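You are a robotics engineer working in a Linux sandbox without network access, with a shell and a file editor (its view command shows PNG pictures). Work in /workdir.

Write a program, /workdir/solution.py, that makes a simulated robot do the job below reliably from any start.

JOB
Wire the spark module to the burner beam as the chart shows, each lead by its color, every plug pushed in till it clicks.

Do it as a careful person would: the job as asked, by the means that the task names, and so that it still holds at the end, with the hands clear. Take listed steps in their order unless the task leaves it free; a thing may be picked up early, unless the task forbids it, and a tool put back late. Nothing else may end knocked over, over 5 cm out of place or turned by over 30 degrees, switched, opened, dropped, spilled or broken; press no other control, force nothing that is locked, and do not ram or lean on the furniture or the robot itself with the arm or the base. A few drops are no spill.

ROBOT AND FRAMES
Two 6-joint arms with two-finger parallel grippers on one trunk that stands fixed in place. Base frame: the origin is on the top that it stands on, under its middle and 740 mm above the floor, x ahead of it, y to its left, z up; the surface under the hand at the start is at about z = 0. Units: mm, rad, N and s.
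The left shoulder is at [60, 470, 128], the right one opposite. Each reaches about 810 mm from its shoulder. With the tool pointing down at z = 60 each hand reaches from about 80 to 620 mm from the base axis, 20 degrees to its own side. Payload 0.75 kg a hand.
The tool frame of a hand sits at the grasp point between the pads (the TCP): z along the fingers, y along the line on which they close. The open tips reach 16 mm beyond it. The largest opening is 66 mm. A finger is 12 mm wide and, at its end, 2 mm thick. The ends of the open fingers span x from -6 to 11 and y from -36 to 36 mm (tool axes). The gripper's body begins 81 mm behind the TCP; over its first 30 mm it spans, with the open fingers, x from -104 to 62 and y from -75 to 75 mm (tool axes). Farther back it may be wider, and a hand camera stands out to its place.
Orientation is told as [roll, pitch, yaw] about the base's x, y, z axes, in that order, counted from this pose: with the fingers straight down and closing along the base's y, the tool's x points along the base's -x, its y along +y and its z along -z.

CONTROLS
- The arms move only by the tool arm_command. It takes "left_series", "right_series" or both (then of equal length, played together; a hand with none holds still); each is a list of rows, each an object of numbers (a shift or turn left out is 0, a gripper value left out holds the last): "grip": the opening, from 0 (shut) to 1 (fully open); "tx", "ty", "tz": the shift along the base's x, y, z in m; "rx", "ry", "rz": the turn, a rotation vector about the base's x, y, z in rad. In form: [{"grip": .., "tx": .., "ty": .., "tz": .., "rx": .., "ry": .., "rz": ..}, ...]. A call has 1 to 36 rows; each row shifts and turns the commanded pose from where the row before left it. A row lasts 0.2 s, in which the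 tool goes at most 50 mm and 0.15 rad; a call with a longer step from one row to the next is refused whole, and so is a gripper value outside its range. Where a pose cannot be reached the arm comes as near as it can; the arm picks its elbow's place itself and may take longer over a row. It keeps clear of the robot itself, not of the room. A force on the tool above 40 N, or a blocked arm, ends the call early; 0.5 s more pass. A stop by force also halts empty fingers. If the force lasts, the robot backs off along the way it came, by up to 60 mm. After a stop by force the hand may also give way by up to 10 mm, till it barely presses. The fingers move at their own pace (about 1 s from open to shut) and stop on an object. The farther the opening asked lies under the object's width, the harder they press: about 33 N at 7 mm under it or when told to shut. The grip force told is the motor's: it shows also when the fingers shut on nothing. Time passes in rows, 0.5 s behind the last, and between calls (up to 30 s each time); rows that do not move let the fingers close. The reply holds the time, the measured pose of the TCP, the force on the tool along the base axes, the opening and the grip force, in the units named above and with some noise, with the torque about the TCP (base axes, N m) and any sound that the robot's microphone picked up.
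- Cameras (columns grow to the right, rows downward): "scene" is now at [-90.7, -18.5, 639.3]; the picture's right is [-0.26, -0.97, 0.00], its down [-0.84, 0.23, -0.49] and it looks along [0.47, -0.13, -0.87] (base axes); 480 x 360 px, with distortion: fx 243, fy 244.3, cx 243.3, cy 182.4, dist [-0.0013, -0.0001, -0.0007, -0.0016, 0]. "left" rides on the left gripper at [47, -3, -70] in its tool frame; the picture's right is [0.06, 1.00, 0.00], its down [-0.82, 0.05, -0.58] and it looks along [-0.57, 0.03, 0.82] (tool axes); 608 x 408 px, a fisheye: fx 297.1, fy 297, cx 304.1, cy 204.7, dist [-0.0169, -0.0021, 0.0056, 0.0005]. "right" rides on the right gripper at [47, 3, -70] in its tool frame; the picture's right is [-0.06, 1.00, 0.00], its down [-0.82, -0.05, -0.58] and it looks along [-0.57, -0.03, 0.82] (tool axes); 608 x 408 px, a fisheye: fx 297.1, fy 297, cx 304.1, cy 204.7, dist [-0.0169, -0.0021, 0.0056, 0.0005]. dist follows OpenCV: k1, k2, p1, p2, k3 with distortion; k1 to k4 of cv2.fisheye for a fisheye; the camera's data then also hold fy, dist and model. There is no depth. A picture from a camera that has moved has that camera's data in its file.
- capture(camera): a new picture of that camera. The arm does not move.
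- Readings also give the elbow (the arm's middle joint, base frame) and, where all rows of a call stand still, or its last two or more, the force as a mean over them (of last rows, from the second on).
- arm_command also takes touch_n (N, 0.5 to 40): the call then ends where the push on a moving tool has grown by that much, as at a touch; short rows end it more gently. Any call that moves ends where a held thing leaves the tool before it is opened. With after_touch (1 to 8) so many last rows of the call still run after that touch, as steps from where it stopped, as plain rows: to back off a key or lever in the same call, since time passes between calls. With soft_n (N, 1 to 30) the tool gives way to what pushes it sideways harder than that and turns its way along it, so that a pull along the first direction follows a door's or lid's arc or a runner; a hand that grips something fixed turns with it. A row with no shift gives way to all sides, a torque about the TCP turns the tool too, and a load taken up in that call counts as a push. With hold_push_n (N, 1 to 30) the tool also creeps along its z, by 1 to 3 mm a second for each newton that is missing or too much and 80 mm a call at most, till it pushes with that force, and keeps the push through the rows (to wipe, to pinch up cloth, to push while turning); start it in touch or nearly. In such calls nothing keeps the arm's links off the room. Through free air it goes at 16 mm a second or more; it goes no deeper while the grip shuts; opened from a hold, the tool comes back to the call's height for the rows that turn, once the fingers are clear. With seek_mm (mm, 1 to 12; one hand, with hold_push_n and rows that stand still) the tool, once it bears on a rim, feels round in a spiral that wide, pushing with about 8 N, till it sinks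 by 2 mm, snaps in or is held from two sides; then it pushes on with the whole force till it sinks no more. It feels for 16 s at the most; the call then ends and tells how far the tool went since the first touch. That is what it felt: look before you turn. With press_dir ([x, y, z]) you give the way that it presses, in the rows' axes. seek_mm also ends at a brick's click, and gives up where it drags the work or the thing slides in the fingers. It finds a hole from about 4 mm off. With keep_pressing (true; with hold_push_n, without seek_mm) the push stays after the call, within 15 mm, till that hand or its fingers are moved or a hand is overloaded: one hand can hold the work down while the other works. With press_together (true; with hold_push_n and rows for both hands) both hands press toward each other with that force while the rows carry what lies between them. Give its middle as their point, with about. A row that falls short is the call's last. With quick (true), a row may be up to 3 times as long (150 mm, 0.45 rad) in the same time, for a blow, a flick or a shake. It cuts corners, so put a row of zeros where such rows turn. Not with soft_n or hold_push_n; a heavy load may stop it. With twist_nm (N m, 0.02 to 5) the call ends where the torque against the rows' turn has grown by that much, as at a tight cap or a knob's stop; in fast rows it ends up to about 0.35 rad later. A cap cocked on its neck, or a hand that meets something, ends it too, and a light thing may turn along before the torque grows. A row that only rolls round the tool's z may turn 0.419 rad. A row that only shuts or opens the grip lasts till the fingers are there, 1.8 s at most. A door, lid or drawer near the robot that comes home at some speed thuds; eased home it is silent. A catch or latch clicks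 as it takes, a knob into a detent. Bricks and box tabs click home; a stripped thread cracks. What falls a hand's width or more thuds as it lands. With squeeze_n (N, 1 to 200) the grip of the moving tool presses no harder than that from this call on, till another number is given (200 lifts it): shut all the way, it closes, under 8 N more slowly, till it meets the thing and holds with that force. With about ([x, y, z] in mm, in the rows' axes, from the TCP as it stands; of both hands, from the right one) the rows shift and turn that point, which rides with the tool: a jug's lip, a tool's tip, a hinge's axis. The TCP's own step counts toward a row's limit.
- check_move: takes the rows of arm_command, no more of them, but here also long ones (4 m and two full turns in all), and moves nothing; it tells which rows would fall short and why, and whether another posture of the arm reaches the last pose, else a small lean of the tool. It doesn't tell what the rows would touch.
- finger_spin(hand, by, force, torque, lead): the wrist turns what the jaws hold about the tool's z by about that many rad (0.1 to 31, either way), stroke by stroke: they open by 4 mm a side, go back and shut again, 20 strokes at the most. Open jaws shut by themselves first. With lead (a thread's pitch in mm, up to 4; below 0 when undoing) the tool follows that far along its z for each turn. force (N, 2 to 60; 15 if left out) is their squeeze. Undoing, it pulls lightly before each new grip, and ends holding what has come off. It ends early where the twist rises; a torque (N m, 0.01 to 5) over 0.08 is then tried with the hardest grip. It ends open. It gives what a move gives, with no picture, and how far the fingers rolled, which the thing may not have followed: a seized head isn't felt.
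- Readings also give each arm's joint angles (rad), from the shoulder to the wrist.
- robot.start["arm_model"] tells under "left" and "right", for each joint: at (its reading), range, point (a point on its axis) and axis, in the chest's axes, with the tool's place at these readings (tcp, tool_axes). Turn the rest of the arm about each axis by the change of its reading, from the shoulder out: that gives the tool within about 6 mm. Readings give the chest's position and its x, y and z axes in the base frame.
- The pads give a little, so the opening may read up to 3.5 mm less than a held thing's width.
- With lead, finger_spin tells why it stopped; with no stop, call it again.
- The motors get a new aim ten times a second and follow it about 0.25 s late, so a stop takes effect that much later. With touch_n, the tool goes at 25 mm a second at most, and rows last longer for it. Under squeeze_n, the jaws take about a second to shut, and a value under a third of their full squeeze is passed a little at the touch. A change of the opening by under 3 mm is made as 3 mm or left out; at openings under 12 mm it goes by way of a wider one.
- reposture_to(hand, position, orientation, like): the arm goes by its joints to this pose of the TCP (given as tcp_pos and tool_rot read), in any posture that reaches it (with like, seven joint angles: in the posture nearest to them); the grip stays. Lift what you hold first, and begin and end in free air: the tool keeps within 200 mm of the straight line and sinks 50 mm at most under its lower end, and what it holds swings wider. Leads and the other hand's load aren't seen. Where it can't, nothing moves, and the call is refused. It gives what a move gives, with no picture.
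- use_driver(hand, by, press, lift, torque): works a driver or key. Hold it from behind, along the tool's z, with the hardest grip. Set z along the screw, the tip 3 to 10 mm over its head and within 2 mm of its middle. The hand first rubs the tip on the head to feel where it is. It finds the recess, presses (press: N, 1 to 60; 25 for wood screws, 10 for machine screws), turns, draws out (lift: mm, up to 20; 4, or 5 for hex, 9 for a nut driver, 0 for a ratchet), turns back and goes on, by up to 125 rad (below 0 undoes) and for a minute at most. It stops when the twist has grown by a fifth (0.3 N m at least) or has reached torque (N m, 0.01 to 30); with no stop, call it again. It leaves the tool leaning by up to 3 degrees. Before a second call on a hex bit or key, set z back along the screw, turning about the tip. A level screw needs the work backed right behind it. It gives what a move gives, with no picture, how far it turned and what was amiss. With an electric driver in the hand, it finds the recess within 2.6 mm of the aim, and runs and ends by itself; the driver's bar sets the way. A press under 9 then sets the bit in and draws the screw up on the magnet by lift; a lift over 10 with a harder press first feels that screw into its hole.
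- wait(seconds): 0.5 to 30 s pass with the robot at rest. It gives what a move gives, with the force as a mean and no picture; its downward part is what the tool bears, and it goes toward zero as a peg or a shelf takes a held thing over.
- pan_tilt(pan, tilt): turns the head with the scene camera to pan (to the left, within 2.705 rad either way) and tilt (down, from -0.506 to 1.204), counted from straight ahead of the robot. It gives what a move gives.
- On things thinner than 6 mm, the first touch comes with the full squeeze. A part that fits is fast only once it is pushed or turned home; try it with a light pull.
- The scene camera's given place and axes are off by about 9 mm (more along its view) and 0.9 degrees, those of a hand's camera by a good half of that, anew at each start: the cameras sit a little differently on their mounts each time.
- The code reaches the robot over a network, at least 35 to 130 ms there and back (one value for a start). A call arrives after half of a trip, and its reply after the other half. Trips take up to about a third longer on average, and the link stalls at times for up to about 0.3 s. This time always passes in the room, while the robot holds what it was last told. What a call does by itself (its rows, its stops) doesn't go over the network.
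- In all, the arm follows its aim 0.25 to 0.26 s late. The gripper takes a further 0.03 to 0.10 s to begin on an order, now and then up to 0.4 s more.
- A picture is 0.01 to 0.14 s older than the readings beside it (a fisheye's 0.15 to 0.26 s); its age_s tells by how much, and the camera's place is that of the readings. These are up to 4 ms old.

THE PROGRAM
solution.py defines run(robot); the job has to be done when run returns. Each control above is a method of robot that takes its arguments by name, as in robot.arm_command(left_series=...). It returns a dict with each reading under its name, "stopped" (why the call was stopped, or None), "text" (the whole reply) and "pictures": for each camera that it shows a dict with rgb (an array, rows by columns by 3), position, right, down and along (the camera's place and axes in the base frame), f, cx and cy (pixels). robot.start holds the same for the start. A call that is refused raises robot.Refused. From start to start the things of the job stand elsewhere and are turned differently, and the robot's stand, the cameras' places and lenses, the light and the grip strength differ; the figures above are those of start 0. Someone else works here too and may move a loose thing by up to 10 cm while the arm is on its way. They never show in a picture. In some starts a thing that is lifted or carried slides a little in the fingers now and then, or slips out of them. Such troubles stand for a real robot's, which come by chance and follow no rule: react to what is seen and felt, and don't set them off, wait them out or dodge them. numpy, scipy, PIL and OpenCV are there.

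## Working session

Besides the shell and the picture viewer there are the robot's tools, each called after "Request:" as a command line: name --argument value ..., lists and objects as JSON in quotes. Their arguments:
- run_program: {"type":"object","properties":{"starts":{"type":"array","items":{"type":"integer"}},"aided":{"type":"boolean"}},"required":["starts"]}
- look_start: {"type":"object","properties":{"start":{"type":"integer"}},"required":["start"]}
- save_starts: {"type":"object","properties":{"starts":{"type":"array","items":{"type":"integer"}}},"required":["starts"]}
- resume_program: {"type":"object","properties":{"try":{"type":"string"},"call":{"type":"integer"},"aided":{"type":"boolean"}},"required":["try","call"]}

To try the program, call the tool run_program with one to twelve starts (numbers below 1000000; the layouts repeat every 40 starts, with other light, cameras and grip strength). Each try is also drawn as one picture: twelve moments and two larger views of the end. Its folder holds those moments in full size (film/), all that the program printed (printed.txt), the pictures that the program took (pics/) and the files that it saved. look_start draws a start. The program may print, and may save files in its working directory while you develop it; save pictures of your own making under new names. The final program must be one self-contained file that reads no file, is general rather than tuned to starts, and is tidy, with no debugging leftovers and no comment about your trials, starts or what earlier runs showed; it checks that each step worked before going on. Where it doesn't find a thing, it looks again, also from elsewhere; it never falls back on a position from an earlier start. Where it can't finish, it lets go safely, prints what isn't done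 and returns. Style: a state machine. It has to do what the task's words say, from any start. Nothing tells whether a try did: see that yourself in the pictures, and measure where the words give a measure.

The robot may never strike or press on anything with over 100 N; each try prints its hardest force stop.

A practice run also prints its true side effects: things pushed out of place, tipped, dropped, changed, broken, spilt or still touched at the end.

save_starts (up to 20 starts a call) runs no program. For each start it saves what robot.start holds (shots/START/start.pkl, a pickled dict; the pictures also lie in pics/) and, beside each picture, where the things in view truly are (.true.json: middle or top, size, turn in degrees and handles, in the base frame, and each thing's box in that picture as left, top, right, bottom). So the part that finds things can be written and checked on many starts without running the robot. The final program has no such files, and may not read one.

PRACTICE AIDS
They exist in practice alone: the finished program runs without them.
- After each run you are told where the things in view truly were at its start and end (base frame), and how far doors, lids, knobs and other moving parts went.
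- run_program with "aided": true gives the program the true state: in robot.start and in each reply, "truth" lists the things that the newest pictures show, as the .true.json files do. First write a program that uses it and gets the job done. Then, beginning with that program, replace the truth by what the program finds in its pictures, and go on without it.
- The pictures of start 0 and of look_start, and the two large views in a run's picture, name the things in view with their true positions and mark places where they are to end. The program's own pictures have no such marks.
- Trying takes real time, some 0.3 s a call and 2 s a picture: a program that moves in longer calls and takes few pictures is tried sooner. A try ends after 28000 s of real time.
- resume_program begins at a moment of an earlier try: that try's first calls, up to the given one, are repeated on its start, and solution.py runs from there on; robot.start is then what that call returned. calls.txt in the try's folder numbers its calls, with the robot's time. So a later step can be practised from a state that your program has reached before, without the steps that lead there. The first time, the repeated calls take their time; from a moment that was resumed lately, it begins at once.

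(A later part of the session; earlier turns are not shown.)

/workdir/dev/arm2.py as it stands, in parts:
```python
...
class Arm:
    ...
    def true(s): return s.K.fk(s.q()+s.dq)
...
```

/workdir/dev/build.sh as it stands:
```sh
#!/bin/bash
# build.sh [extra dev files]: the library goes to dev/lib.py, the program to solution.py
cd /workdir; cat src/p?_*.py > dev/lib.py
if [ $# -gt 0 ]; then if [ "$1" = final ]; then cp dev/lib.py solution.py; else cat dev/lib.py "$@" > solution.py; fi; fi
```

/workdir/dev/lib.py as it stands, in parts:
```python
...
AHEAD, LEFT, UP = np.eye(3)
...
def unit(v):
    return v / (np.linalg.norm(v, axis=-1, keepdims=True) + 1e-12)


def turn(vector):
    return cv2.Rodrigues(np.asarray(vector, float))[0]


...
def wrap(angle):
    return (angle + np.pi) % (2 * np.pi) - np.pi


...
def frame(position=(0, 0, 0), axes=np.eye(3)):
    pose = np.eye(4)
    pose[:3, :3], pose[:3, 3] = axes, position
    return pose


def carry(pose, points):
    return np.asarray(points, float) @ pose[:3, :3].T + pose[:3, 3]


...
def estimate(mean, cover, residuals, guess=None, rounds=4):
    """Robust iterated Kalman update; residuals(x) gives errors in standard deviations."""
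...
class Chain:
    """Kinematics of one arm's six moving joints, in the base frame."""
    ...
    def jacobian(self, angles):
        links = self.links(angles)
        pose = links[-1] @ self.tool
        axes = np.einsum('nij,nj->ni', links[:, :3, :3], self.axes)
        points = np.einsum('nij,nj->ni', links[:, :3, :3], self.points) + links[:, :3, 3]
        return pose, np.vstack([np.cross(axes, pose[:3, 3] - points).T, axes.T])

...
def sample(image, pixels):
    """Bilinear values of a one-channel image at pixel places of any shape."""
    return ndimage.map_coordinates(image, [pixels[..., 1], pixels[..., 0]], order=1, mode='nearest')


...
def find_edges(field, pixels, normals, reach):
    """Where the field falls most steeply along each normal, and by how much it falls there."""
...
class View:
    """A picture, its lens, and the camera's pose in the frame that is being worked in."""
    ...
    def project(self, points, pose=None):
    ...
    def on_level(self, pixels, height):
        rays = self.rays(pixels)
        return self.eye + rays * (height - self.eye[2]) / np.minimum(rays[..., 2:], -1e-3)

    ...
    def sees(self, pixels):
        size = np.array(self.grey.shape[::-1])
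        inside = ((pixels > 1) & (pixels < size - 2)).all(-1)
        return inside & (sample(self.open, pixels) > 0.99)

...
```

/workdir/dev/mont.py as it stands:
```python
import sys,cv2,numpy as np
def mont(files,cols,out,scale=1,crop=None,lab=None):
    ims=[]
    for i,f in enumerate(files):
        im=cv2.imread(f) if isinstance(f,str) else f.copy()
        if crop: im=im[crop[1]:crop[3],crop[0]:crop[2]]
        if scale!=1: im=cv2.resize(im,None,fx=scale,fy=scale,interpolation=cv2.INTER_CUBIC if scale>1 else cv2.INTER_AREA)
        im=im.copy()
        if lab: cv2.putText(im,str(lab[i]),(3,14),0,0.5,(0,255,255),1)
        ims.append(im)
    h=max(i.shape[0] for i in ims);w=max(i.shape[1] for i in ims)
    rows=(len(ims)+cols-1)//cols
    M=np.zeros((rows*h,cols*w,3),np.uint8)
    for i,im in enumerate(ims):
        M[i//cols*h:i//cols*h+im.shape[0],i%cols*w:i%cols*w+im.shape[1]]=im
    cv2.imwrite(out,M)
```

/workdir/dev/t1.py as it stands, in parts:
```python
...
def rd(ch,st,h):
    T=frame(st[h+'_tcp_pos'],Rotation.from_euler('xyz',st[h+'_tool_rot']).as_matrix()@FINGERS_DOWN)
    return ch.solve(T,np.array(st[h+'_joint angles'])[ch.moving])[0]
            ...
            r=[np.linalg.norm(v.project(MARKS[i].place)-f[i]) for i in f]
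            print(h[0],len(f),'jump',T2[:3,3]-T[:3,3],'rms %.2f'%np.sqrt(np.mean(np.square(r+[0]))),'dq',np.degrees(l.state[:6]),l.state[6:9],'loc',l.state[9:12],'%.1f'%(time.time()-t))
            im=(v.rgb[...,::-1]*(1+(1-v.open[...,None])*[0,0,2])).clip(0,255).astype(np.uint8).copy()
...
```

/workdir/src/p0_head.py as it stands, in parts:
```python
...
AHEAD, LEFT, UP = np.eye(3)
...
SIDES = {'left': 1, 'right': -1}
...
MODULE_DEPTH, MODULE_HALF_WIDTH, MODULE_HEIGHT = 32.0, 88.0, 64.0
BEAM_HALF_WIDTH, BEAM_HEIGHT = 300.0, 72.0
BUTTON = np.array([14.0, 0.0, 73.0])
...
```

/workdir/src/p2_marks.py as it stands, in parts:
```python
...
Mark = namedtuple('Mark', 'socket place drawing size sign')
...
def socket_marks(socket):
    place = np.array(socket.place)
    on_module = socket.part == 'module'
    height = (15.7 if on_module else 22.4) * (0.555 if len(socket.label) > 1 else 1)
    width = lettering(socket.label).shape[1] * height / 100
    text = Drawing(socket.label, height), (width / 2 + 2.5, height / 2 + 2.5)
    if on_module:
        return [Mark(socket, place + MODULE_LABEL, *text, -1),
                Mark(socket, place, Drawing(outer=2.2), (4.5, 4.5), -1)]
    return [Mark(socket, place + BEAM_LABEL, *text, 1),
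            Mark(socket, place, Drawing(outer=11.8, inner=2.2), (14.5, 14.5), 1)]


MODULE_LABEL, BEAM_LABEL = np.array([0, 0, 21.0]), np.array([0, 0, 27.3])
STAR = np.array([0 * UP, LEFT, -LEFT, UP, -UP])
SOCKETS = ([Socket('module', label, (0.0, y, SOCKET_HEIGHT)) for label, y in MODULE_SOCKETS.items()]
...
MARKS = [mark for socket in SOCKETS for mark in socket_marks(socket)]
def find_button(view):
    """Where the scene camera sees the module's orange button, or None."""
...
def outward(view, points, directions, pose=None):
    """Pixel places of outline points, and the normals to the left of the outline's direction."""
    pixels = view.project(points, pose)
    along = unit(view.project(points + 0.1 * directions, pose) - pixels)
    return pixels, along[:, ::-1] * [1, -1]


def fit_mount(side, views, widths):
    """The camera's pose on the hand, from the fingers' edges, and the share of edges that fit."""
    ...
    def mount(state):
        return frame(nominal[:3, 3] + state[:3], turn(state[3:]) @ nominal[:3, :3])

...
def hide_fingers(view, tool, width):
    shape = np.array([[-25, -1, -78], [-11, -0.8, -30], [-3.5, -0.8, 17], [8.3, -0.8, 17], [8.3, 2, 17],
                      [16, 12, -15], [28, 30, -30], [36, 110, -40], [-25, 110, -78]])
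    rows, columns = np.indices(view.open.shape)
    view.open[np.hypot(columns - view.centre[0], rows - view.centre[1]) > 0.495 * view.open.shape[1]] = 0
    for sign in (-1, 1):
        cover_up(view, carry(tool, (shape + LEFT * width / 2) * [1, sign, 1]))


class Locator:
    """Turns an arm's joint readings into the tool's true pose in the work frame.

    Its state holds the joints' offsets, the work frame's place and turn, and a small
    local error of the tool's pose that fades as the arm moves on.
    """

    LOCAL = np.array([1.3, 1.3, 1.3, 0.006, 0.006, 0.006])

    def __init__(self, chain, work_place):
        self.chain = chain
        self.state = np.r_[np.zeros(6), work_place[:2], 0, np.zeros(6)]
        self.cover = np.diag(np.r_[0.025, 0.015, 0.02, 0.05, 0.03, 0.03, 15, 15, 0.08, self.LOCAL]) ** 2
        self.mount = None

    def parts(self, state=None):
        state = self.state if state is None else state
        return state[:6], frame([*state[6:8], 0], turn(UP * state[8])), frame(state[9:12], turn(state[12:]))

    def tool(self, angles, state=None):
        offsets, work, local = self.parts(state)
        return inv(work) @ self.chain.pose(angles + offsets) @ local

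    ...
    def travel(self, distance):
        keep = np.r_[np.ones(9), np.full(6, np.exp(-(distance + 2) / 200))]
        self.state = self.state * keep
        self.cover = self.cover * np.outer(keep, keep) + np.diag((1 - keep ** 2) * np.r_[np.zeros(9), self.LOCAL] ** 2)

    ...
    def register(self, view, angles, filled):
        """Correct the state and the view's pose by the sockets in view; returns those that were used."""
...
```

View /workdir/v/a.png

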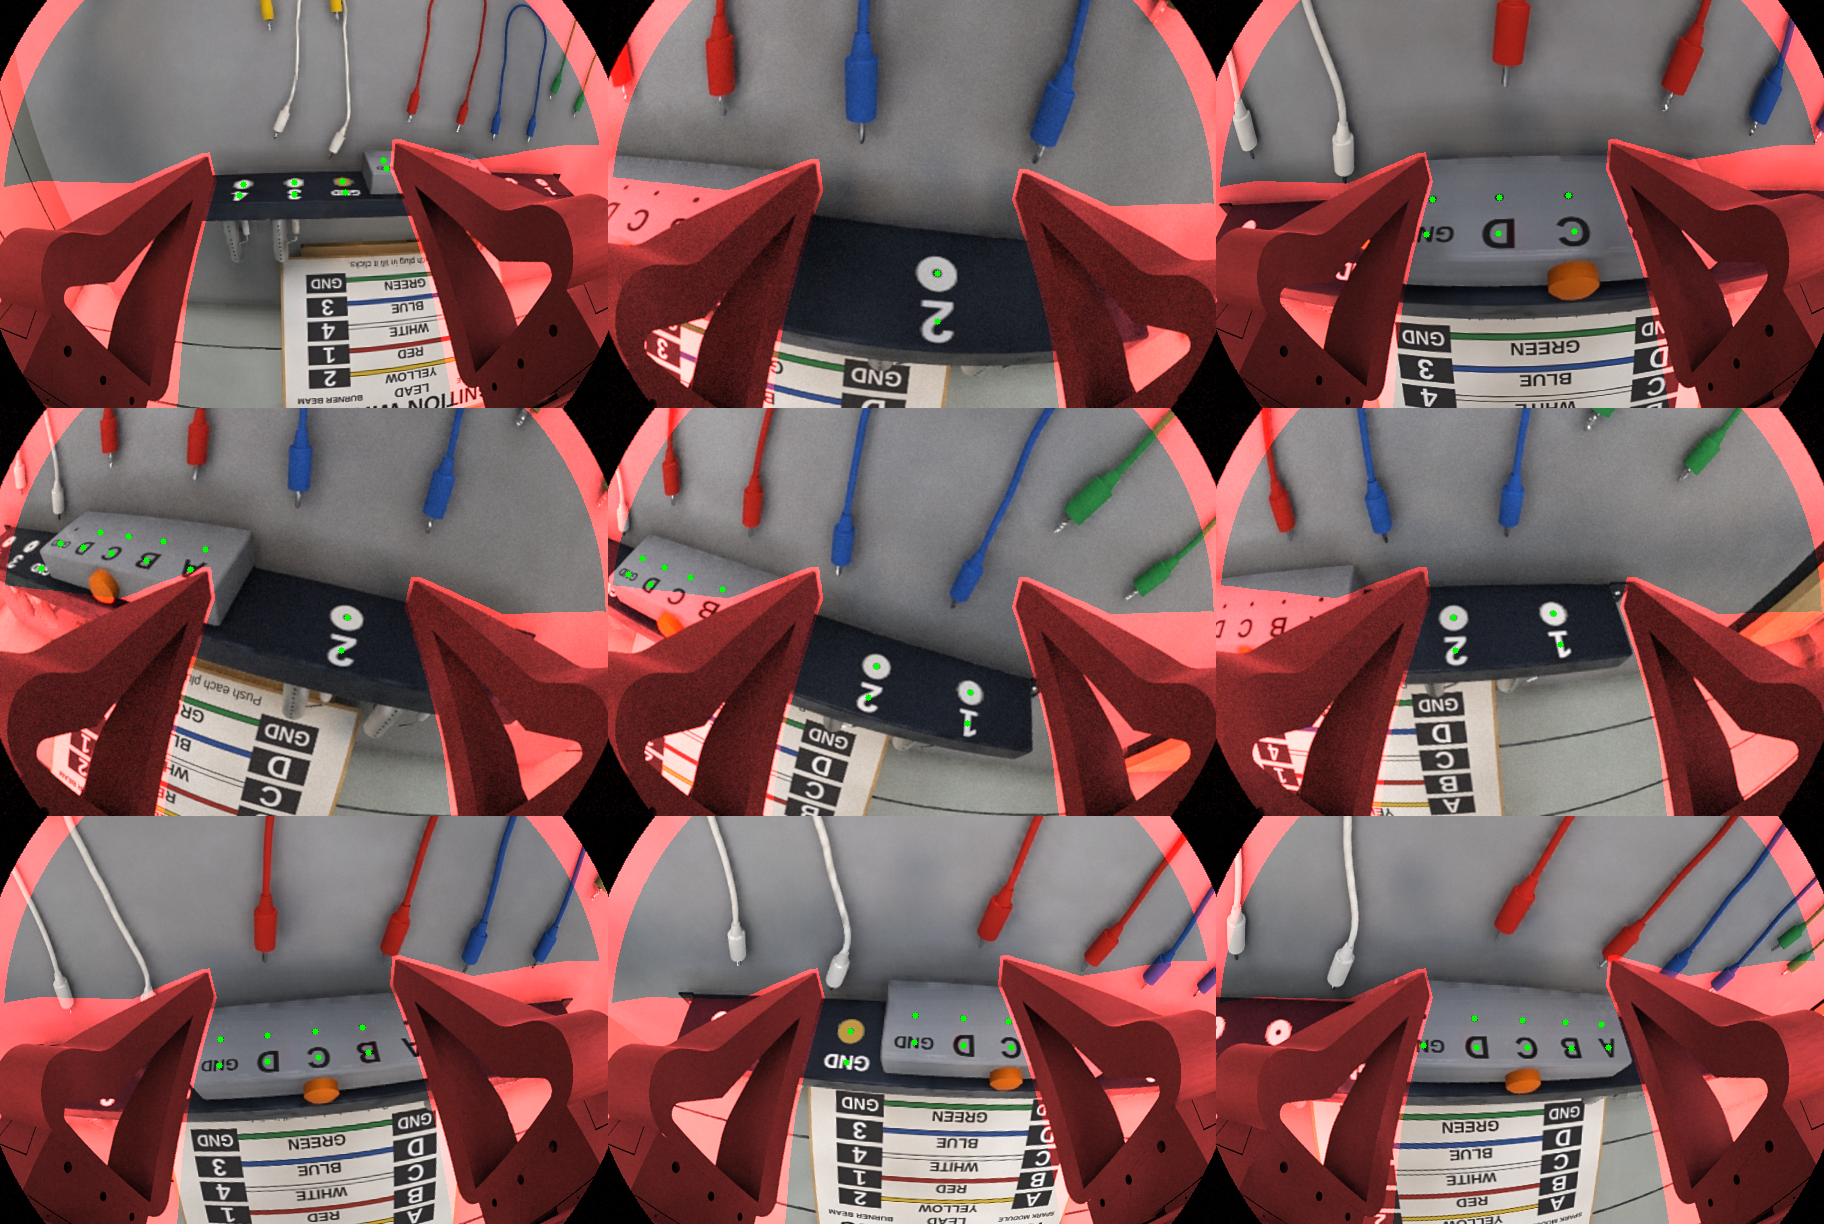

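```bash
cd /workdir; sed -i 's/\[16, 12, -15\], \[28, 30, -30\], \[36, 110, -40\]/[15.8, 12, -15], [18, 24, -36], [24, 40, -42], [26, 110, -50]/' src/p2_marks.py; dev/build.sh; cd dev
cat > t2.py <<'E'
from t1 import *
from scipy.optimize import least_squares
from scipy.sparse import lil_matrix
OBS=[o for o in pickle.load(open('obs.pkl','rb')) if len(o[3])>=2];L=pickle.load(open('loc.pkl','rb'))
P0=np.array([m.place for m in MARKS]);N=len(OBS)
def places(g):
    P=P0.copy()
    P[0:10:2]+=[0,0,g[0]];P[10::2]+=[g[1],0,g[2]];P[11::2]+=[g[3],0,g[4]]
    P[0::2,1]+=g[5:15];P[10:,1]+=np.repeat(g[15:20],2);P[0::2,2]+=g[20:30];return P
def f(z):
    g=z[:30];P=places(g);o=[]
    for i,(h,q,v,fd) in enumerate(OBS):
        k=30+15*(h=='right');s=np.r_[z[k:k+9],z[60+6*i:66+6*i]];m=z[k+9:k+15]
        o.append(((v.project(P[list(fd)],L[h].tool(q,s)@L[h].mount@frame(m[:3],turn(m[3:])))-list(fd.values()))/.2).ravel())
    pr=np.r_[np.full(5,5),np.full(10,.5),np.full(5,1),np.full(10,.2),np.tile([.025,.015,.02,.05,.03,.03,15,15,.05,1,1,1,.005,.005,.005],2),np.tile([1,1,1,.005,.005,.005],N)]
    return np.r_[np.concatenate(o),(z-mean)/pr]
mean=np.r_[np.zeros(30),np.tile(np.r_[np.zeros(6),438.5,-100.6,np.zeros(7)],2),np.zeros(6*N)]
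z=mean.copy();z[30:39]=L['left'].state[:9];z[45:54]=L['right'].state[:9]
n=[2*len(o[3]) for o in OBS];Sp=lil_matrix((sum(n)+len(z),len(z)),dtype=int);k=0
for i,m in enumerate(n): Sp[k:k+m,:60]=1;Sp[k:k+m,60+6*i:66+6*i]=1;k+=m
for j in range(len(z)): Sp[k+j,j]=1
from scipy.optimize._numdiff import approx_derivative
for it in range(6):
    r=f(z);J=approx_derivative(f,z,method='2-point',sparsity=Sp,abs_step=1e-5).toarray();w=np.ones(len(r))
    if it>1: w[:sum(n)]=1/(1+(r[:sum(n)]/3)**2)
    C=inv((J.T*w)@J);z=z-C@(J.T*w)@r
sd=np.sqrt(np.diag(C))
print('rms',np.std(r[:sum(n)])*.2);print('modlabel dz, beamlabel dx dz, disc dx dz',z[:5],sd[:5]);print('label dy',z[5:15]);print('beam y',z[15:20]);print('label dz',z[20:30])
for k in(30,45): print(np.degrees(z[k:k+6]),z[k+6:k+9],z[k+9:k+12],np.degrees(z[k+12:k+15]))
print('local sd',z[60:].reshape(-1,6).std(0)*[1,1,1,1e3,1e3,1e3])
E
python t2.py
```

```text
rms 0.08044548530697834
modlabel dz, beamlabel dx dz, disc dx dz [-0.02 -0.23  0.78 -0.17  0.6 ] [0.1  0.16 0.15 0.16 0.14]
label dy [ 0.27  0.03  0.22 -0.    0.21 -0.19  0.46  0.54  0.28  0.15]
beam y [ 0.27  0.15 -0.11 -0.05  0.07]
label dz [-0.02  0.03 -0.   -0.03  0.02  0.26  0.21 -0.55  0.06  0.02]
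[-1.54 -0.07 -0.48  6.31  0.98 -0.43] [ 431.04 -110.36   -0.02] [-0.34 -2.92 -0.02] [-1.24  0.09  0.1 ]
[-0.03 -0.17  0.19  0.11 -1.02 -2.98] [440.47 -99.57   0.01] [ 0.06 -1.78 -0.72] [-0.56 -0.08 -0.18]
local sd [0.56 0.91 1.14 1.91 2.22 2.4 ]
```

```bash
cd /workdir; python - <<'E'
import re
s=open('src/p2_marks.py').read()
s=s.replace('''    Its state holds the joints' offsets, the work frame's place and turn, and a small
    local error of the tool's pose that fades as the arm moves on.
    """

    LOCAL = np.array([1.3, 1.3, 1.3, 0.006, 0.006, 0.006])
''','''    Its state holds the joints' offsets, the work frame's place and turn, a lasting
    error of the tool's pose, and a local one that fades as the arm moves on.
    """

    LOCAL = np.array([1.0, 1.0, 1.2, 0.004, 0.004, 0.004])
''')
s=s.replace('''        self.state = np.r_[np.zeros(6), work_place[:2], 0, np.zeros(6)]
        self.cover = np.diag(np.r_[0.025, 0.015, 0.02, 0.05, 0.03, 0.03, 15, 15, 0.08, self.LOCAL]) ** 2
''','''        self.state = np.r_[np.zeros(6), work_place[:2], np.zeros(14)]
        self.cover = np.diag(np.r_[0.025, 0.012, 0.015, 0.06, 0.03, 0.04, 15, 15, 2, 0.08,
                                   1.5, 1.5, 1.5, 0.008, 0.008, 0.008, self.LOCAL]) ** 2
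''')
s=s.replace('''        return state[:6], frame([*state[6:8], 0], turn(UP * state[8])), frame(state[9:12], turn(state[12:]))
''','''        error = state[10:16] + state[16:]
        return state[:6], frame(state[6:9], turn(UP * state[9])), frame(error[:3], turn(error[3:]))
''')
s=s.replace("np.ones(9), np.full","np.ones(16), np.full").replace("np.zeros(9), self.LOCAL","np.zeros(16), self.LOCAL")
s=s.replace('''        return [Mark(socket, place + MODULE_LABEL, *text, -1),''','''        return [Mark(socket, place + [0, 0.15, 21.0], *text, -1),''')
s=s.replace('''    return [Mark(socket, place + BEAM_LABEL, *text, 1),
            Mark(socket, place, Drawing''','''    return [Mark(socket, place + [0, 0.3, 27.5 if len(socket.label) > 1 else 28.2], *text, 1),
            Mark(socket, place + [0, 0, 0.5], Drawing''')
s=s.replace("MODULE_LABEL, BEAM_LABEL = np.array([0, 0, 21.0]), np.array([0, 0, 27.3])\n","")
open('src/p2_marks.py','w').write(s)
s=open('dev/t1.py').read().replace("l.state[6:9],'loc',l.state[9:12]","l.state[6:13],'loc',l.state[16:19]");open('dev/t1.py','w').write(s)
s=open('dev/t2.py').read()
s=s.replace("k=30+15*(h=='right');s=np.r_[z[k:k+9],z[60+6*i:66+6*i]];m=z[k+9:k+15]","k=30+18*(h=='right');s=np.r_[z[k:k+16],z[66+6*i:72+6*i]];J=L[h].chain.jacobian(q)[1];s[1:3]+=z[k+16:k+18]*(J[2,1:3]/500)")
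s=s.replace("@L[h].mount@frame(m[:3],turn(m[3:]))","@L[h].mount").replace("15,15,.05,1,1,1,.005,.005,.005],2)","15,15,3,.05,2,2,2,.01,.01,.01,GS,GS],2)").replace("-100.6,np.zeros(7)","-100.6,np.zeros(10)")
s=s.replace("z[30:39]=L['left'].state[:9];z[45:54]=L['right'].state[:9]","z[30:46]=L['left'].state[:16];z[48:64]=L['right'].state[:16]").replace(":60]=1",":66]=1").replace("60+6*i:66+6*i]=1","66+6*i:72+6*i]=1").replace("z[60:]","z[66:]")
s=s.replace("for k in(30,45): print(np.degrees(z[k:k+6]),z[k+6:k+9],z[k+9:k+12],np.degrees(z[k+12:k+15]))","for k in(30,48): print(np.degrees(z[k:k+6]),z[k+6:k+10],z[k+10:k+13],np.degrees(z[k+13:k+18]))")
s=s.replace("P0=np","import sys;GS=float(sys.argv[1]);P0=np")
open('dev/t2.py','w').write(s)
E
dev/build.sh; cd dev; python t1.py | cut -c1-170 | head -22; python t2.py 1e-5; python t2.py 0.02
```

```text
left [66.0, 46.0, 26.0, 13.0] [ 48.11  -4.43 -65.16] 0.6939655172413793
right [66.0, 46.0, 26.0, 13.0] [ 48.22   2.53 -76.33] 0.6637931034482759
r 8 jump [-2.43  4.15  1.23] rms 0.13 dq [ 0.67 -0.12 -0.13 -0.16 -0.67 -0.91] [ 442.81 -101.69    0.05   -0.02    0.06    0.03    0.03] loc [0.03 0.01 0.02] 2.6
l 8 jump [-8.67  5.61  0.56] rms 0.16 dq [-0.6  -0.04  0.01  3.97 -0.07  0.63] [ 437.34 -109.01    0.07   -0.01    0.      0.1     0.04] loc [0.   0.05 0.03] 2.6
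l 4 jump [1.3  0.87 1.89] rms 0.23 dq [-0.77 -0.12 -0.12  4.7   0.09  0.77] [ 435.74 -109.8     0.02   -0.      0.01    0.11    0.01] loc [ 0.04 -0.02 -0.19] 0.6
l 7 jump [-1.48 -2.59  5.18] rms 0.36 dq [-1.1  -0.56 -0.17  5.34  1.12  0.45] [ 433.8  -105.84    0.42   -0.01    0.09   -0.02    0.44] loc [ 1.15 -0.94 -1.76] 0.8
l 6 jump [2.49 2.35 0.99] rms 0.29 dq [-1.41 -0.54 -0.25  5.95  1.06 -0.05] [ 432.18 -107.8     0.26   -0.01   -0.08   -0.18    0.35] loc [-0.66  0.41 -1.53] 0.8
l 6 jump [-0.42  3.87 -5.02] rms 0.29 dq [-1.33  0.11 -1.12  6.64  1.54 -0.54] [ 426.99 -113.45    0.47   -0.02    1.72   -0.27    0.31] loc [0.73 2.17 1.42] 0.7
l 0 jump [0. 0. 0.] rms 0.00 dq [-1.33  0.11 -1.12  6.64  1.54 -0.54] [ 426.99 -113.45    0.47   -0.02    1.72   -0.27    0.31] loc [0.44 1.3  0.85] 0.2
l 0 jump [0. 0. 0.] rms 0.00 dq [-1.33  0.11 -1.12  6.64  1.54 -0.54] [ 426.99 -113.45    0.47   -0.02    1.72   -0.27    0.31] loc [0.26 0.78 0.51] 0.2
l 2 jump [ 0.67 -2.62 -0.42] rms 0.41 dq [-1.47  0.21 -1.22  6.77  1.54 -0.71] [ 428.03 -112.35    0.27   -0.02    1.56   -0.22    0.41] loc [-0.31 -1.1   0.91] 0.3
r 4 jump [ 0.68 -5.72  3.19] rms 0.23 dq [ 0.21 -0.84  0.71  0.05 -1.28 -3.03] [439.67 -97.77  -0.55   0.    -0.     0.09  -0.35] loc [ 0.11 -0.22 -1.08] 0.5
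r 6 jump [ 0.06 -1.32 -3.74] rms 0.20 dq [ 0.09 -0.34  0.25  0.62 -0.89 -2.93] [438.34 -96.43  -0.36   0.     1.02   0.16  -0.52] loc [ 0.66 -0.54  0.33] 0.7
r 9 jump [ 1.77  2.94 -2.65] rms 0.21 dq [-0.07 -0.48  0.58  0.32 -1.58 -3.57] [437.61 -97.11  -0.32   0.01   2.24   0.17  -0.22] loc [0.53 0.38 1.85] 0.9
r 8 jump [ 0.33 -0.47  0.85] rms 0.16 dq [-0.07 -0.42  0.44  0.35 -1.58 -3.52] [437.79 -96.65  -0.41   0.01   2.59   0.18  -0.12] loc [0.27 0.14 0.68] 0.8
l 8 jump [ 0.28  0.81 -0.63] rms 0.20 dq [-1.42  0.34 -1.46  6.64  1.88 -0.69] [ 427.5  -112.37    0.52   -0.03    1.57   -0.19    0.46] loc [-0.5  -0.05  0.9 ] 0.8
l 4 jump [-0.95 -0.08 -0.56] rms 0.27 dq [-1.38  0.31 -1.32  6.57  1.74 -0.62] [ 427.68 -112.34    0.66   -0.02    1.83   -0.24    0.12] loc [ 0.29 -0.07  0.55] 0.5
l 12 jump [-0.19  0.24 -0.49] rms 0.18 dq [-1.37  0.34 -1.41  6.52  1.77 -0.67] [ 427.79 -112.57    0.98   -0.03    1.86   -0.11    0.23] loc [0.29 0.23 0.57] 1.3
l 12 jump [-0.7   0.92 -0.79] rms 0.20 dq [-1.34  0.2  -1.1   6.56  1.55 -0.55] [ 427.44 -112.5     0.79   -0.02    2.14   -0.2     0.21] loc [0.75 0.62 0.54] 1.2
l 13 jump [ 0.57  0.6  -0.54] rms 0.15 dq [-1.33  0.19 -1.07  6.56  1.58 -0.54] [ 427.54 -112.84    0.74   -0.02    1.91   -0.61    0.29] loc [0.08 0.61 0.87] 1.3
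l 6 jump [-0.44 -1.38  0.36] rms 0.28 dq [-1.34  0.15 -0.97  6.56  1.51 -0.41] [ 427.65 -112.23    0.77   -0.02    2.1    -0.54    0.04] loc [ 0.52 -0.51 -0.03] 0.8
l 10 jump [ 1.34 -0.36  0.77] rms 0.15 dq [-1.32  0.   -0.72  6.54  1.42 -0.36] [ 427.03 -111.6     0.78   -0.02    2.12   -0.51   -0.04] loc [-0.66 -0.54 -0.32] 1.2
rms 0.07350427581461542
modlabel dz, beamlabel dx dz, disc dx dz [-0.13 -0.26  0.06 -0.02  0.16] [0.1  0.14 0.13 0.13 0.12]
label dy [ 0.11 -0.1   0.08 -0.17  0.02 -0.46  0.19  0.22 -0.1  -0.19]
beam y [ 0.09  0.04 -0.13 -0.05  0.02]
label dz [-0.03  0.04 -0.   -0.02  0.02  0.11  0.09 -0.05 -0.07 -0.07]
[-1.58 -0.32 -0.49  6.54  1.18 -0.4 ] [ 429.9  -110.11    1.69   -0.02] [ 2.59 -0.37  1.49] [-0.23 -1.76  0.04 -0.   -0.  ]
[-0.04 -0.41  0.17  0.15 -0.82 -2.79] [ 439.34 -100.19    1.26    0.  ] [ 2.97 -0.01  0.5 ] [ 0.26 -0.94 -0.31  0.   -0.  ]
local sd [0.54 0.96 1.04 2.11 2.35 2.28]
rms 0.07360015861474938
modlabel dz, beamlabel dx dz, disc dx dz [-0.13 -0.26  0.06 -0.02  0.16] [0.1  0.14 0.13 0.13 0.12]
label dy [ 0.11 -0.11  0.07 -0.17  0.02 -0.47  0.19  0.22 -0.1  -0.19]
beam y [ 0.12  0.05 -0.12 -0.04  0.05]
label dz [-0.03  0.04 -0.   -0.02  0.02  0.11  0.09 -0.06 -0.07 -0.08]
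[-1.59 -0.69 -0.67  6.53  1.12 -0.42] [ 430.   -110.22    1.97   -0.02] [ 2.5  -0.56  1.7 ] [-0.3  -1.71  0.05 -0.26 -0.41]
[-0.04 -0.3  -0.14  0.16 -0.87 -2.82] [ 439.53 -100.09    1.04    0.  ] [ 2.89 -0.09  0.79] [ 0.29 -0.94 -0.31  0.13 -0.5 ]
local sd [0.55 0.95 1.02 2.1  2.31 2.23]
```

```bash
cd /workdir; sed -i 's/1.5, 1.5, 1.5, 0.008, 0.008, 0.008, self.LOCAL/2.5, 2.5, 2.5, 0.01, 0.018, 0.01, self.LOCAL/' src/p2_marks.py
cat >> src/p0_head.py <<'E'

# A plug's frame lies in the middle of its barrel, x toward the pin.
BARREL_RADIUS, BARREL_HALF, BOOT_END, PIN_TIP, PIN_LENGTH = 6.5, 14.0, -24.0, 28.0, 14.0
CABLE_RADIUS = 2.0
HUES = {'red': 2, 'yellow': 44, 'green': 135, 'blue': 220}
COLOURS = (*HUES, 'white')
E
cat > src/p3_leads.py <<'E'


# ---------------------------------------------------------------- leads and plugs

def lying(place, yaw):
    return frame([place[0], place[1], BARREL_RADIUS], turn(UP * yaw))


def yaw_of(pose):
    return np.arctan2(pose[1, 0], pose[0, 0])


def front_of_beam(points, margin=0.0):
    """Which points lie on the robot's side of the module and the beam."""
    x, y = points[..., 0], np.abs(points[..., 1])
    limit = np.where(y < MODULE_HALF_WIDTH + margin, 0, np.where(y < BEAM_HALF_WIDTH + 25, MODULE_DEPTH, 150))
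    return x < limit - margin


class Colours:
    """For each lead's colour, how strongly each pixel of a view shows it."""

    def __init__(self, view):
        hue, saturation, value = np.moveaxis(cv2.cvtColor(cv2.GaussianBlur(view.rgb, (0, 0), 0.6),
                                                          cv2.COLOR_RGB2HSV), 2, 0)
        chroma, pale = saturation * value, (1 - saturation) * value
        self.ground = view.on_level(np.stack(np.indices(hue.shape)[::-1], -1), 0.0)
        self.table = ((view.open > 0) & front_of_beam(self.ground)
                      & (np.abs(self.ground[..., :2] - [-200, 0]) < [350, 650]).all(-1))
        bare = self.table & (saturation < 0.25) & (value > 50)
        level = np.median(pale[bare]) if bare.sum() > 500 else 110.0
        small = np.where(bare, pale, level)[::4, ::4].astype(np.uint8)
        around = cv2.resize(cv2.medianBlur(small, 25), hue.shape[::-1]).astype(np.float32)
        self.field = {'white': pale / (0.6 * around + 1)}
        self.mask = {'white': (pale > 1.22 * around) & (saturation < 0.25)}
        for colour, middle in HUES.items():
            off = np.abs((hue - middle + 180) % 360 - 180)
            self.field[colour] = chroma / level * np.clip((1.6 - off / (14 if middle < 90 else 30)) / 0.6, 0, 1)
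            self.mask[colour] = (self.field[colour] > 0.27) & (saturation > 0.33)
        self.any = np.any(list(self.mask.values()), 0) & self.table


def plug_outline(pose, eye, sided=None):
    """Points on a plug's silhouette, the outline's direction there, and points inside behind them."""
    local = carry(inv(pose), eye)
    near = unit(local * [0, 1, 1])
    side = np.cross(AHEAD, near)
    distance = local @ near
    sided = local[0] if sided is None else sided
    graze = np.arccos(min(BARREL_RADIUS / distance, 1))
    rows = []
    for end, shares in ((1, np.linspace(-0.75, 0.75, 11)), (-1, np.array([-0.8, -0.68, -0.56, 0.56, 0.68, 0.8]))):
        angles = np.pi - shares * (np.pi - graze) if end * sided > BARREL_HALF else shares * graze
        rows += [(end * BARREL_HALF, BARREL_RADIUS, angle, 0) for angle in angles]
    for angle in (-graze, graze):
        rows += [(along, BARREL_RADIUS, angle, 1) for along in np.linspace(-12, 12, 8)]
    for angle in (-np.pi / 2, np.pi / 2):
        rows += [(along, radius, angle, 1) for along, radius in ((-22, 2.9), (-28, 2), (-32, 2), (-36, 2))]
    along, radius, angle, lengthwise = np.array(rows).T[:, :, None]
    spoke = np.cos(angle) * near + np.sin(angle) * side
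    directions = np.where(lengthwise, AHEAD, np.cross(AHEAD, spoke))
    cores = np.where(lengthwise, along, 0.5 * along) * AHEAD
    return carry(pose, along * AHEAD + radius * spoke), directions @ pose[:3, :3].T, carry(pose, cores)


FRONT, REAR, FLANKS, TAIL = slice(0, 11), slice(11, 17), slice(17, 33), slice(33, 41)


def plug_contour(view, pose):
    points, directions, cores = plug_outline(pose, view.eye)
    pixels, normals = outward(view, points, directions)
    return pixels, normals * np.sign(((pixels - view.project(cores)) * normals).sum(1))[:, None]


def best_shift(view, field, pose, shifts):
    """Of the shifts in the plug's own frame, the one at which its outline fits best, with its score."""
    pixels, normals = plug_contour(view, pose)
    pixels = pixels + (view.project(carry(pose, shifts)) - view.project(pose[:3, 3]))[:, None]
    gap = max(1.5, 1.3 / view.grain(pose[:3, 3])) * normals
    scores = np.clip(sample(field, pixels - gap) - sample(field, pixels + gap), -0.2, 0.7).mean(1)
    return scores.max(), pose @ frame(shifts[scores.argmax()])


def fit_plug(view, field, expected, start, spread):
    """Fit a plug's pose to the edges of its colour; spread holds the doubts about the expected pose.

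    Returns the pose and, for each outline point, whether an edge bears it out.
    """
    def posed(state):
        return expected @ frame(state[:3], turn(UP * state[3]) @ turn(LEFT * state[4]))

    step = inv(expected) @ start
    state = np.r_[step[:3, 3], yaw_of(step), 0, 0]
    grain = view.grain(start[:3, 3])
    for reach in (2.0, 1.2, 0.8):
        sided = carry(inv(posed(state)), view.eye)[0]
        pixels, normals = plug_contour(view, posed(state))
        edges, falls = find_edges(field, pixels, normals, max(1.5, round(reach / grain)))
        weights = np.clip(falls / 0.15 - 0.3, 0, 1) / 0.35
        weights[TAIL] *= 0.1

        def misses(state):
            return ((view.project(plug_outline(posed(state), view.eye, sided)[0]) - edges) * normals).sum(1) + state[5]

        state = estimate(np.zeros(6), np.diag([*spread, 0.15]) ** 2, lambda s: misses(s) * weights, state, 3)[0]
    return posed(state), (np.abs(misses(state)) < max(0.9, 0.6 / grain)) & (falls > 0.07)


def filling(view, mask, pose):
    """The share of the barrel's picture that has the lead's colour."""
    middle = view.project(pose[:3, 3])
    pixels = middle + (plug_contour(view, pose)[0][:TAIL.start] - middle) * np.array([0.3, 0.7])[:, None, None]
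    return sample(mask.astype(np.float32), pixels).mean()


def find_plugs(view, colours, colour):
    """The plugs of one colour that lie on the table in this view, as (quality, pose), the best first."""
    mask = cv2.morphologyEx((colours.mask[colour] & colours.table).astype(np.uint8), cv2.MORPH_CLOSE, np.ones((2, 2)))
    grain = view.grain(colours.ground)
    thickness = cv2.distanceTransform(mask, cv2.DIST_L2, 5) * grain * (grain < 1.9)
    field, plugs = colours.field[colour], []
    shifts = np.mgrid[-12:12.1:2, -3:3.1:1.5, 0:1].reshape(3, -1).T
    for _ in range(10):
        pixel = np.unravel_index(thickness.argmax(), thickness.shape)
        if thickness[pixel] < 3.6:
            break
        place = view.on_level(pixel[::-1], BARREL_RADIUS)
        start = max((best_shift(view, field, lying(place, yaw), shifts) for yaw in np.radians(np.arange(0, 360, 10))),
                    key=lambda pair: pair[0])[1]
        pose, borne = fit_plug(view, field, start, start, (4, 4, 2, 0.2, 0.05))
        quality = borne[:TAIL.start].mean() * filling(view, mask, pose)
        thickness[np.linalg.norm(colours.ground - colours.ground[pixel], axis=-1) < 7] = 0
        if quality > 0.4 and borne[FRONT].mean() > 0.3:
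            plugs.append((quality + 0.2 * borne[TAIL].mean(), pose))
            cv2.fillConvexPoly(thickness, cv2.convexHull(np.int32(plug_contour(view, pose)[0][:TAIL.start])), 0)
    kept = []
    for quality, pose in sorted(plugs, key=lambda pair: -pair[0]):
        if all(np.linalg.norm(pose[:3, 3] - other[:3, 3]) > 11 for _, other in kept):
            kept.append((quality, pose))
    return kept
E
dev/build.sh; cd dev; cat > t3.py <<'E'
from t1 import *
import json,sys
ims=[];Q=[]
for i in range(int(sys.argv[1]),int(sys.argv[2])):
    s=pickle.load(open(f'../shots/{i}/start.pkl','rb'));b=find_button(View(s['pictures']['scene']))
    for h in SIDES:
        l=Locator(Chain(s,h),b-BUTTON);v=View(s['pictures'][h]);l.mount,ok=fit_mount(h,[v],[66.]);q=rd(l.chain,s,h)
        T=l.tool(q);v.pose=T@l.mount;hide_fingers(v,T,66.);f=l.register(v,q,());c=Colours(v);W=l.parts()[1]
        tr=[t for t in json.load(open(f'../shots/{i}/pics/000_{h}.true.json'))['things'] if 'plug' in t['name']]
        im=v.rgb[...,::-1].astype(np.uint8).copy();o=[];hit=set()
        for col in COLOURS:
            for qu,p in find_plugs(v,c,col):
                w=W@p;cen=carry(w,[3,0,0]);d=[np.linalg.norm(cen[:2]-t['centre'][:2]) if col in t['name'] else 999 for t in tr]+[999];k=np.argmin(d)
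                good=d[k]<40 and abs(wrap(yaw_of(w)-np.radians(tr[k]['yaw']+90)))<.25
                if good: hit.add(k);Q.append((qu,d[k],np.degrees(wrap(yaw_of(w)-np.radians(tr[k]['yaw']+90)))))
                else: o.append(f'FP {col} {qu:.2f} d{d[k]:.0f}')
                cv2.line(im,*[tuple(np.int32(v.project(carry(p,[x,0,0])))) for x in(0,40)],(0,255,0) if good else (255,0,255),1)
        for k,t in enumerate(tr):
            X=carry(inv(W),t['centre']);uv=v.project(X)
            if k not in hit and v.sees(uv+12*STAR[:,1:]).all() and v.grain(X)<1.7: o.append(f"MISS {t['name']} g{v.grain(X):.1f}");cv2.circle(im,tuple(np.int32(uv)),14,(255,0,255))
        print(i,h[0],'mount %.2f'%ok,'marks',len(f),'yaw %.1f'%np.degrees(l.state[9]),len(hit),o)
        if o: ims.append(im[:230])
print(np.percentile(Q,[2,10,50,90,98],axis=0).T)
mont(ims[:15],3,'../v/a.png')
E
time python t3.py 0 28
```

```text
0 l mount 0.88 marks 8 yaw -0.4 9 ['FP red 0.54 d198']
0 r mount 0.81 marks 8 yaw -1.3 9 []
1 l mount 0.66 marks 0 yaw 0.0 1 []
1 r mount 0.97 marks 0 yaw 0.0 6 []
2 l mount 0.90 marks 6 yaw -1.3 9 ['FP yellow 0.61 d61', 'FP yellow 0.60 d38', 'FP yellow 0.41 d26']
2 r mount 0.86 marks 12 yaw -0.7 9 []
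3 l mount 0.97 marks 6 yaw -1.6 7 ['FP yellow 0.59 d62', 'MISS white plug g1.5']
3 r mount 0.95 marks 9 yaw -0.6 6 ['FP yellow 0.64 d55', 'FP yellow 0.47 d8']
4 l mount 0.88 marks 7 yaw -2.3 8 ['FP white 1.20 d3', 'MISS white plug g1.4']
4 r mount 0.90 marks 8 yaw -1.0 9 []
5 l mount 0.88 marks 8 yaw -0.0 9 []
5 r mount 0.91 marks 10 yaw -0.7 9 []
6 l mount 0.86 marks 8 yaw -0.2 8 []
6 r mount 0.97 marks 6 yaw 0.5 8 ['FP blue 1.06 d4']
7 l mount 0.90 marks 10 yaw 1.3 8 ['FP red 0.71 d206', 'FP red 0.70 d199', 'FP yellow 0.64 d57', 'FP yellow 0.44 d19']
7 r mount 0.81 marks 0 yaw 0.0 7 []
8 l mount 0.91 marks 0 yaw 0.0 5 ['FP yellow 1.12 d30', 'FP yellow 0.60 d41', 'FP yellow 0.46 d28', 'FP blue 0.76 d181', 'FP white 0.91 d27', 'MISS yellow plug g1.5', 'MISS white plug g1.5', 'MISS green plug g1.3']
8 r mount 0.88 marks 8 yaw 1.9 10 []
9 l mount 0.84 marks 8 yaw -1.8 10 ['FP yellow 0.50 d60']
9 r mount 0.84 marks 5 yaw 0.1 6 []
10 l mount 0.93 marks 6 yaw 0.5 8 []
10 r mount 0.93 marks 9 yaw -0.3 10 []
11 l mount 0.90 marks 8 yaw 0.7 9 ['FP yellow 0.61 d91', 'FP yellow 0.54 d46']
11 r mount 0.91 marks 12 yaw 0.8 8 []
12 l mount 0.93 marks 5 yaw -1.4 8 ['FP yellow 0.48 d56', 'FP yellow 0.44 d77']
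12 r mount 0.95 marks 6 yaw 0.3 9 []
13 l mount 0.88 marks 11 yaw 0.7 8 []
13 r mount 0.88 marks 10 yaw -0.1 9 []
14 l mount 0.88 marks 10 yaw -1.2 10 ['FP yellow 0.49 d47']
14 r mount 0.91 marks 8 yaw -1.4 6 ['FP red 0.82 d197']
15 l mount 0.91 marks 7 yaw 0.1 6 ['FP red 0.48 d60']
15 r mount 0.86 marks 8 yaw 0.5 8 []
16 l mount 0.84 marks 6 yaw -1.1 8 []
16 r mount 0.88 marks 7 yaw 0.6 10 []
17 l mount 0.88 marks 0 yaw 0.0 6 ['MISS yellow plug g1.5', 'MISS white plug g1.3', 'MISS white plug g1.5']
17 r mount 0.86 marks 10 yaw 0.8 8 []
18 l mount 0.88 marks 0 yaw 0.0 8 ['FP yellow 0.64 d132', 'FP yellow 0.56 d74', 'FP yellow 0.45 d103']
18 r mount 0.91 marks 9 yaw -0.9 9 ['FP green 0.83 d11']
19 l mount 0.93 marks 8 yaw 0.1 8 []
19 r mount 0.91 marks 9 yaw 1.1 6 []
20 l mount 0.86 marks 8 yaw -0.9 10 []
20 r mount 0.86 marks 12 yaw -1.0 8 []
21 l mount 0.86 marks 0 yaw 0.0 8 []
21 r mount 0.91 marks 10 yaw -2.0 8 ['FP red 0.76 d200']
22 l mount 0.90 marks 6 yaw 0.8 8 []
22 r mount 0.90 marks 11 yaw -0.9 9 []
23 l mount 0.86 marks 8 yaw 2.2 10 []
23 r mount 0.84 marks 11 yaw 0.6 10 ['FP yellow 0.94 d204']
24 l mount 0.84 marks 0 yaw 0.0 8 ['FP yellow 1.07 d40', 'FP yellow 0.58 d43', 'MISS green plug g1.4']
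24 r mount 0.93 marks 8 yaw -3.3 8 ['FP green 0.94 d34']
25 l mount 0.88 marks 6 yaw -1.1 8 ['FP yellow 0.64 d56']
25 r mount 0.97 marks 6 yaw -1.0 9 ['FP yellow 0.92 d5']
26 l mount 0.90 marks 6 yaw -1.5 9 []
26 r mount 0.86 marks 5 yaw 1.9 8 ['FP red 0.45 d180']
27 l mount 0.86 marks 8 yaw -0.2 7 ['FP yellow 0.55 d16']
27 r mount 0.91 marks 9 yaw -1.3 6 []
[[  0.56   0.91   1.12   1.2    1.2 ]
 [  1.88   3.41   9.43  20.1   34.77]
 [-11.59  -7.22  -0.87   6.26  10.32]]
real	3m56.962s
user	3m52.441s
sys	0m4.643s
```

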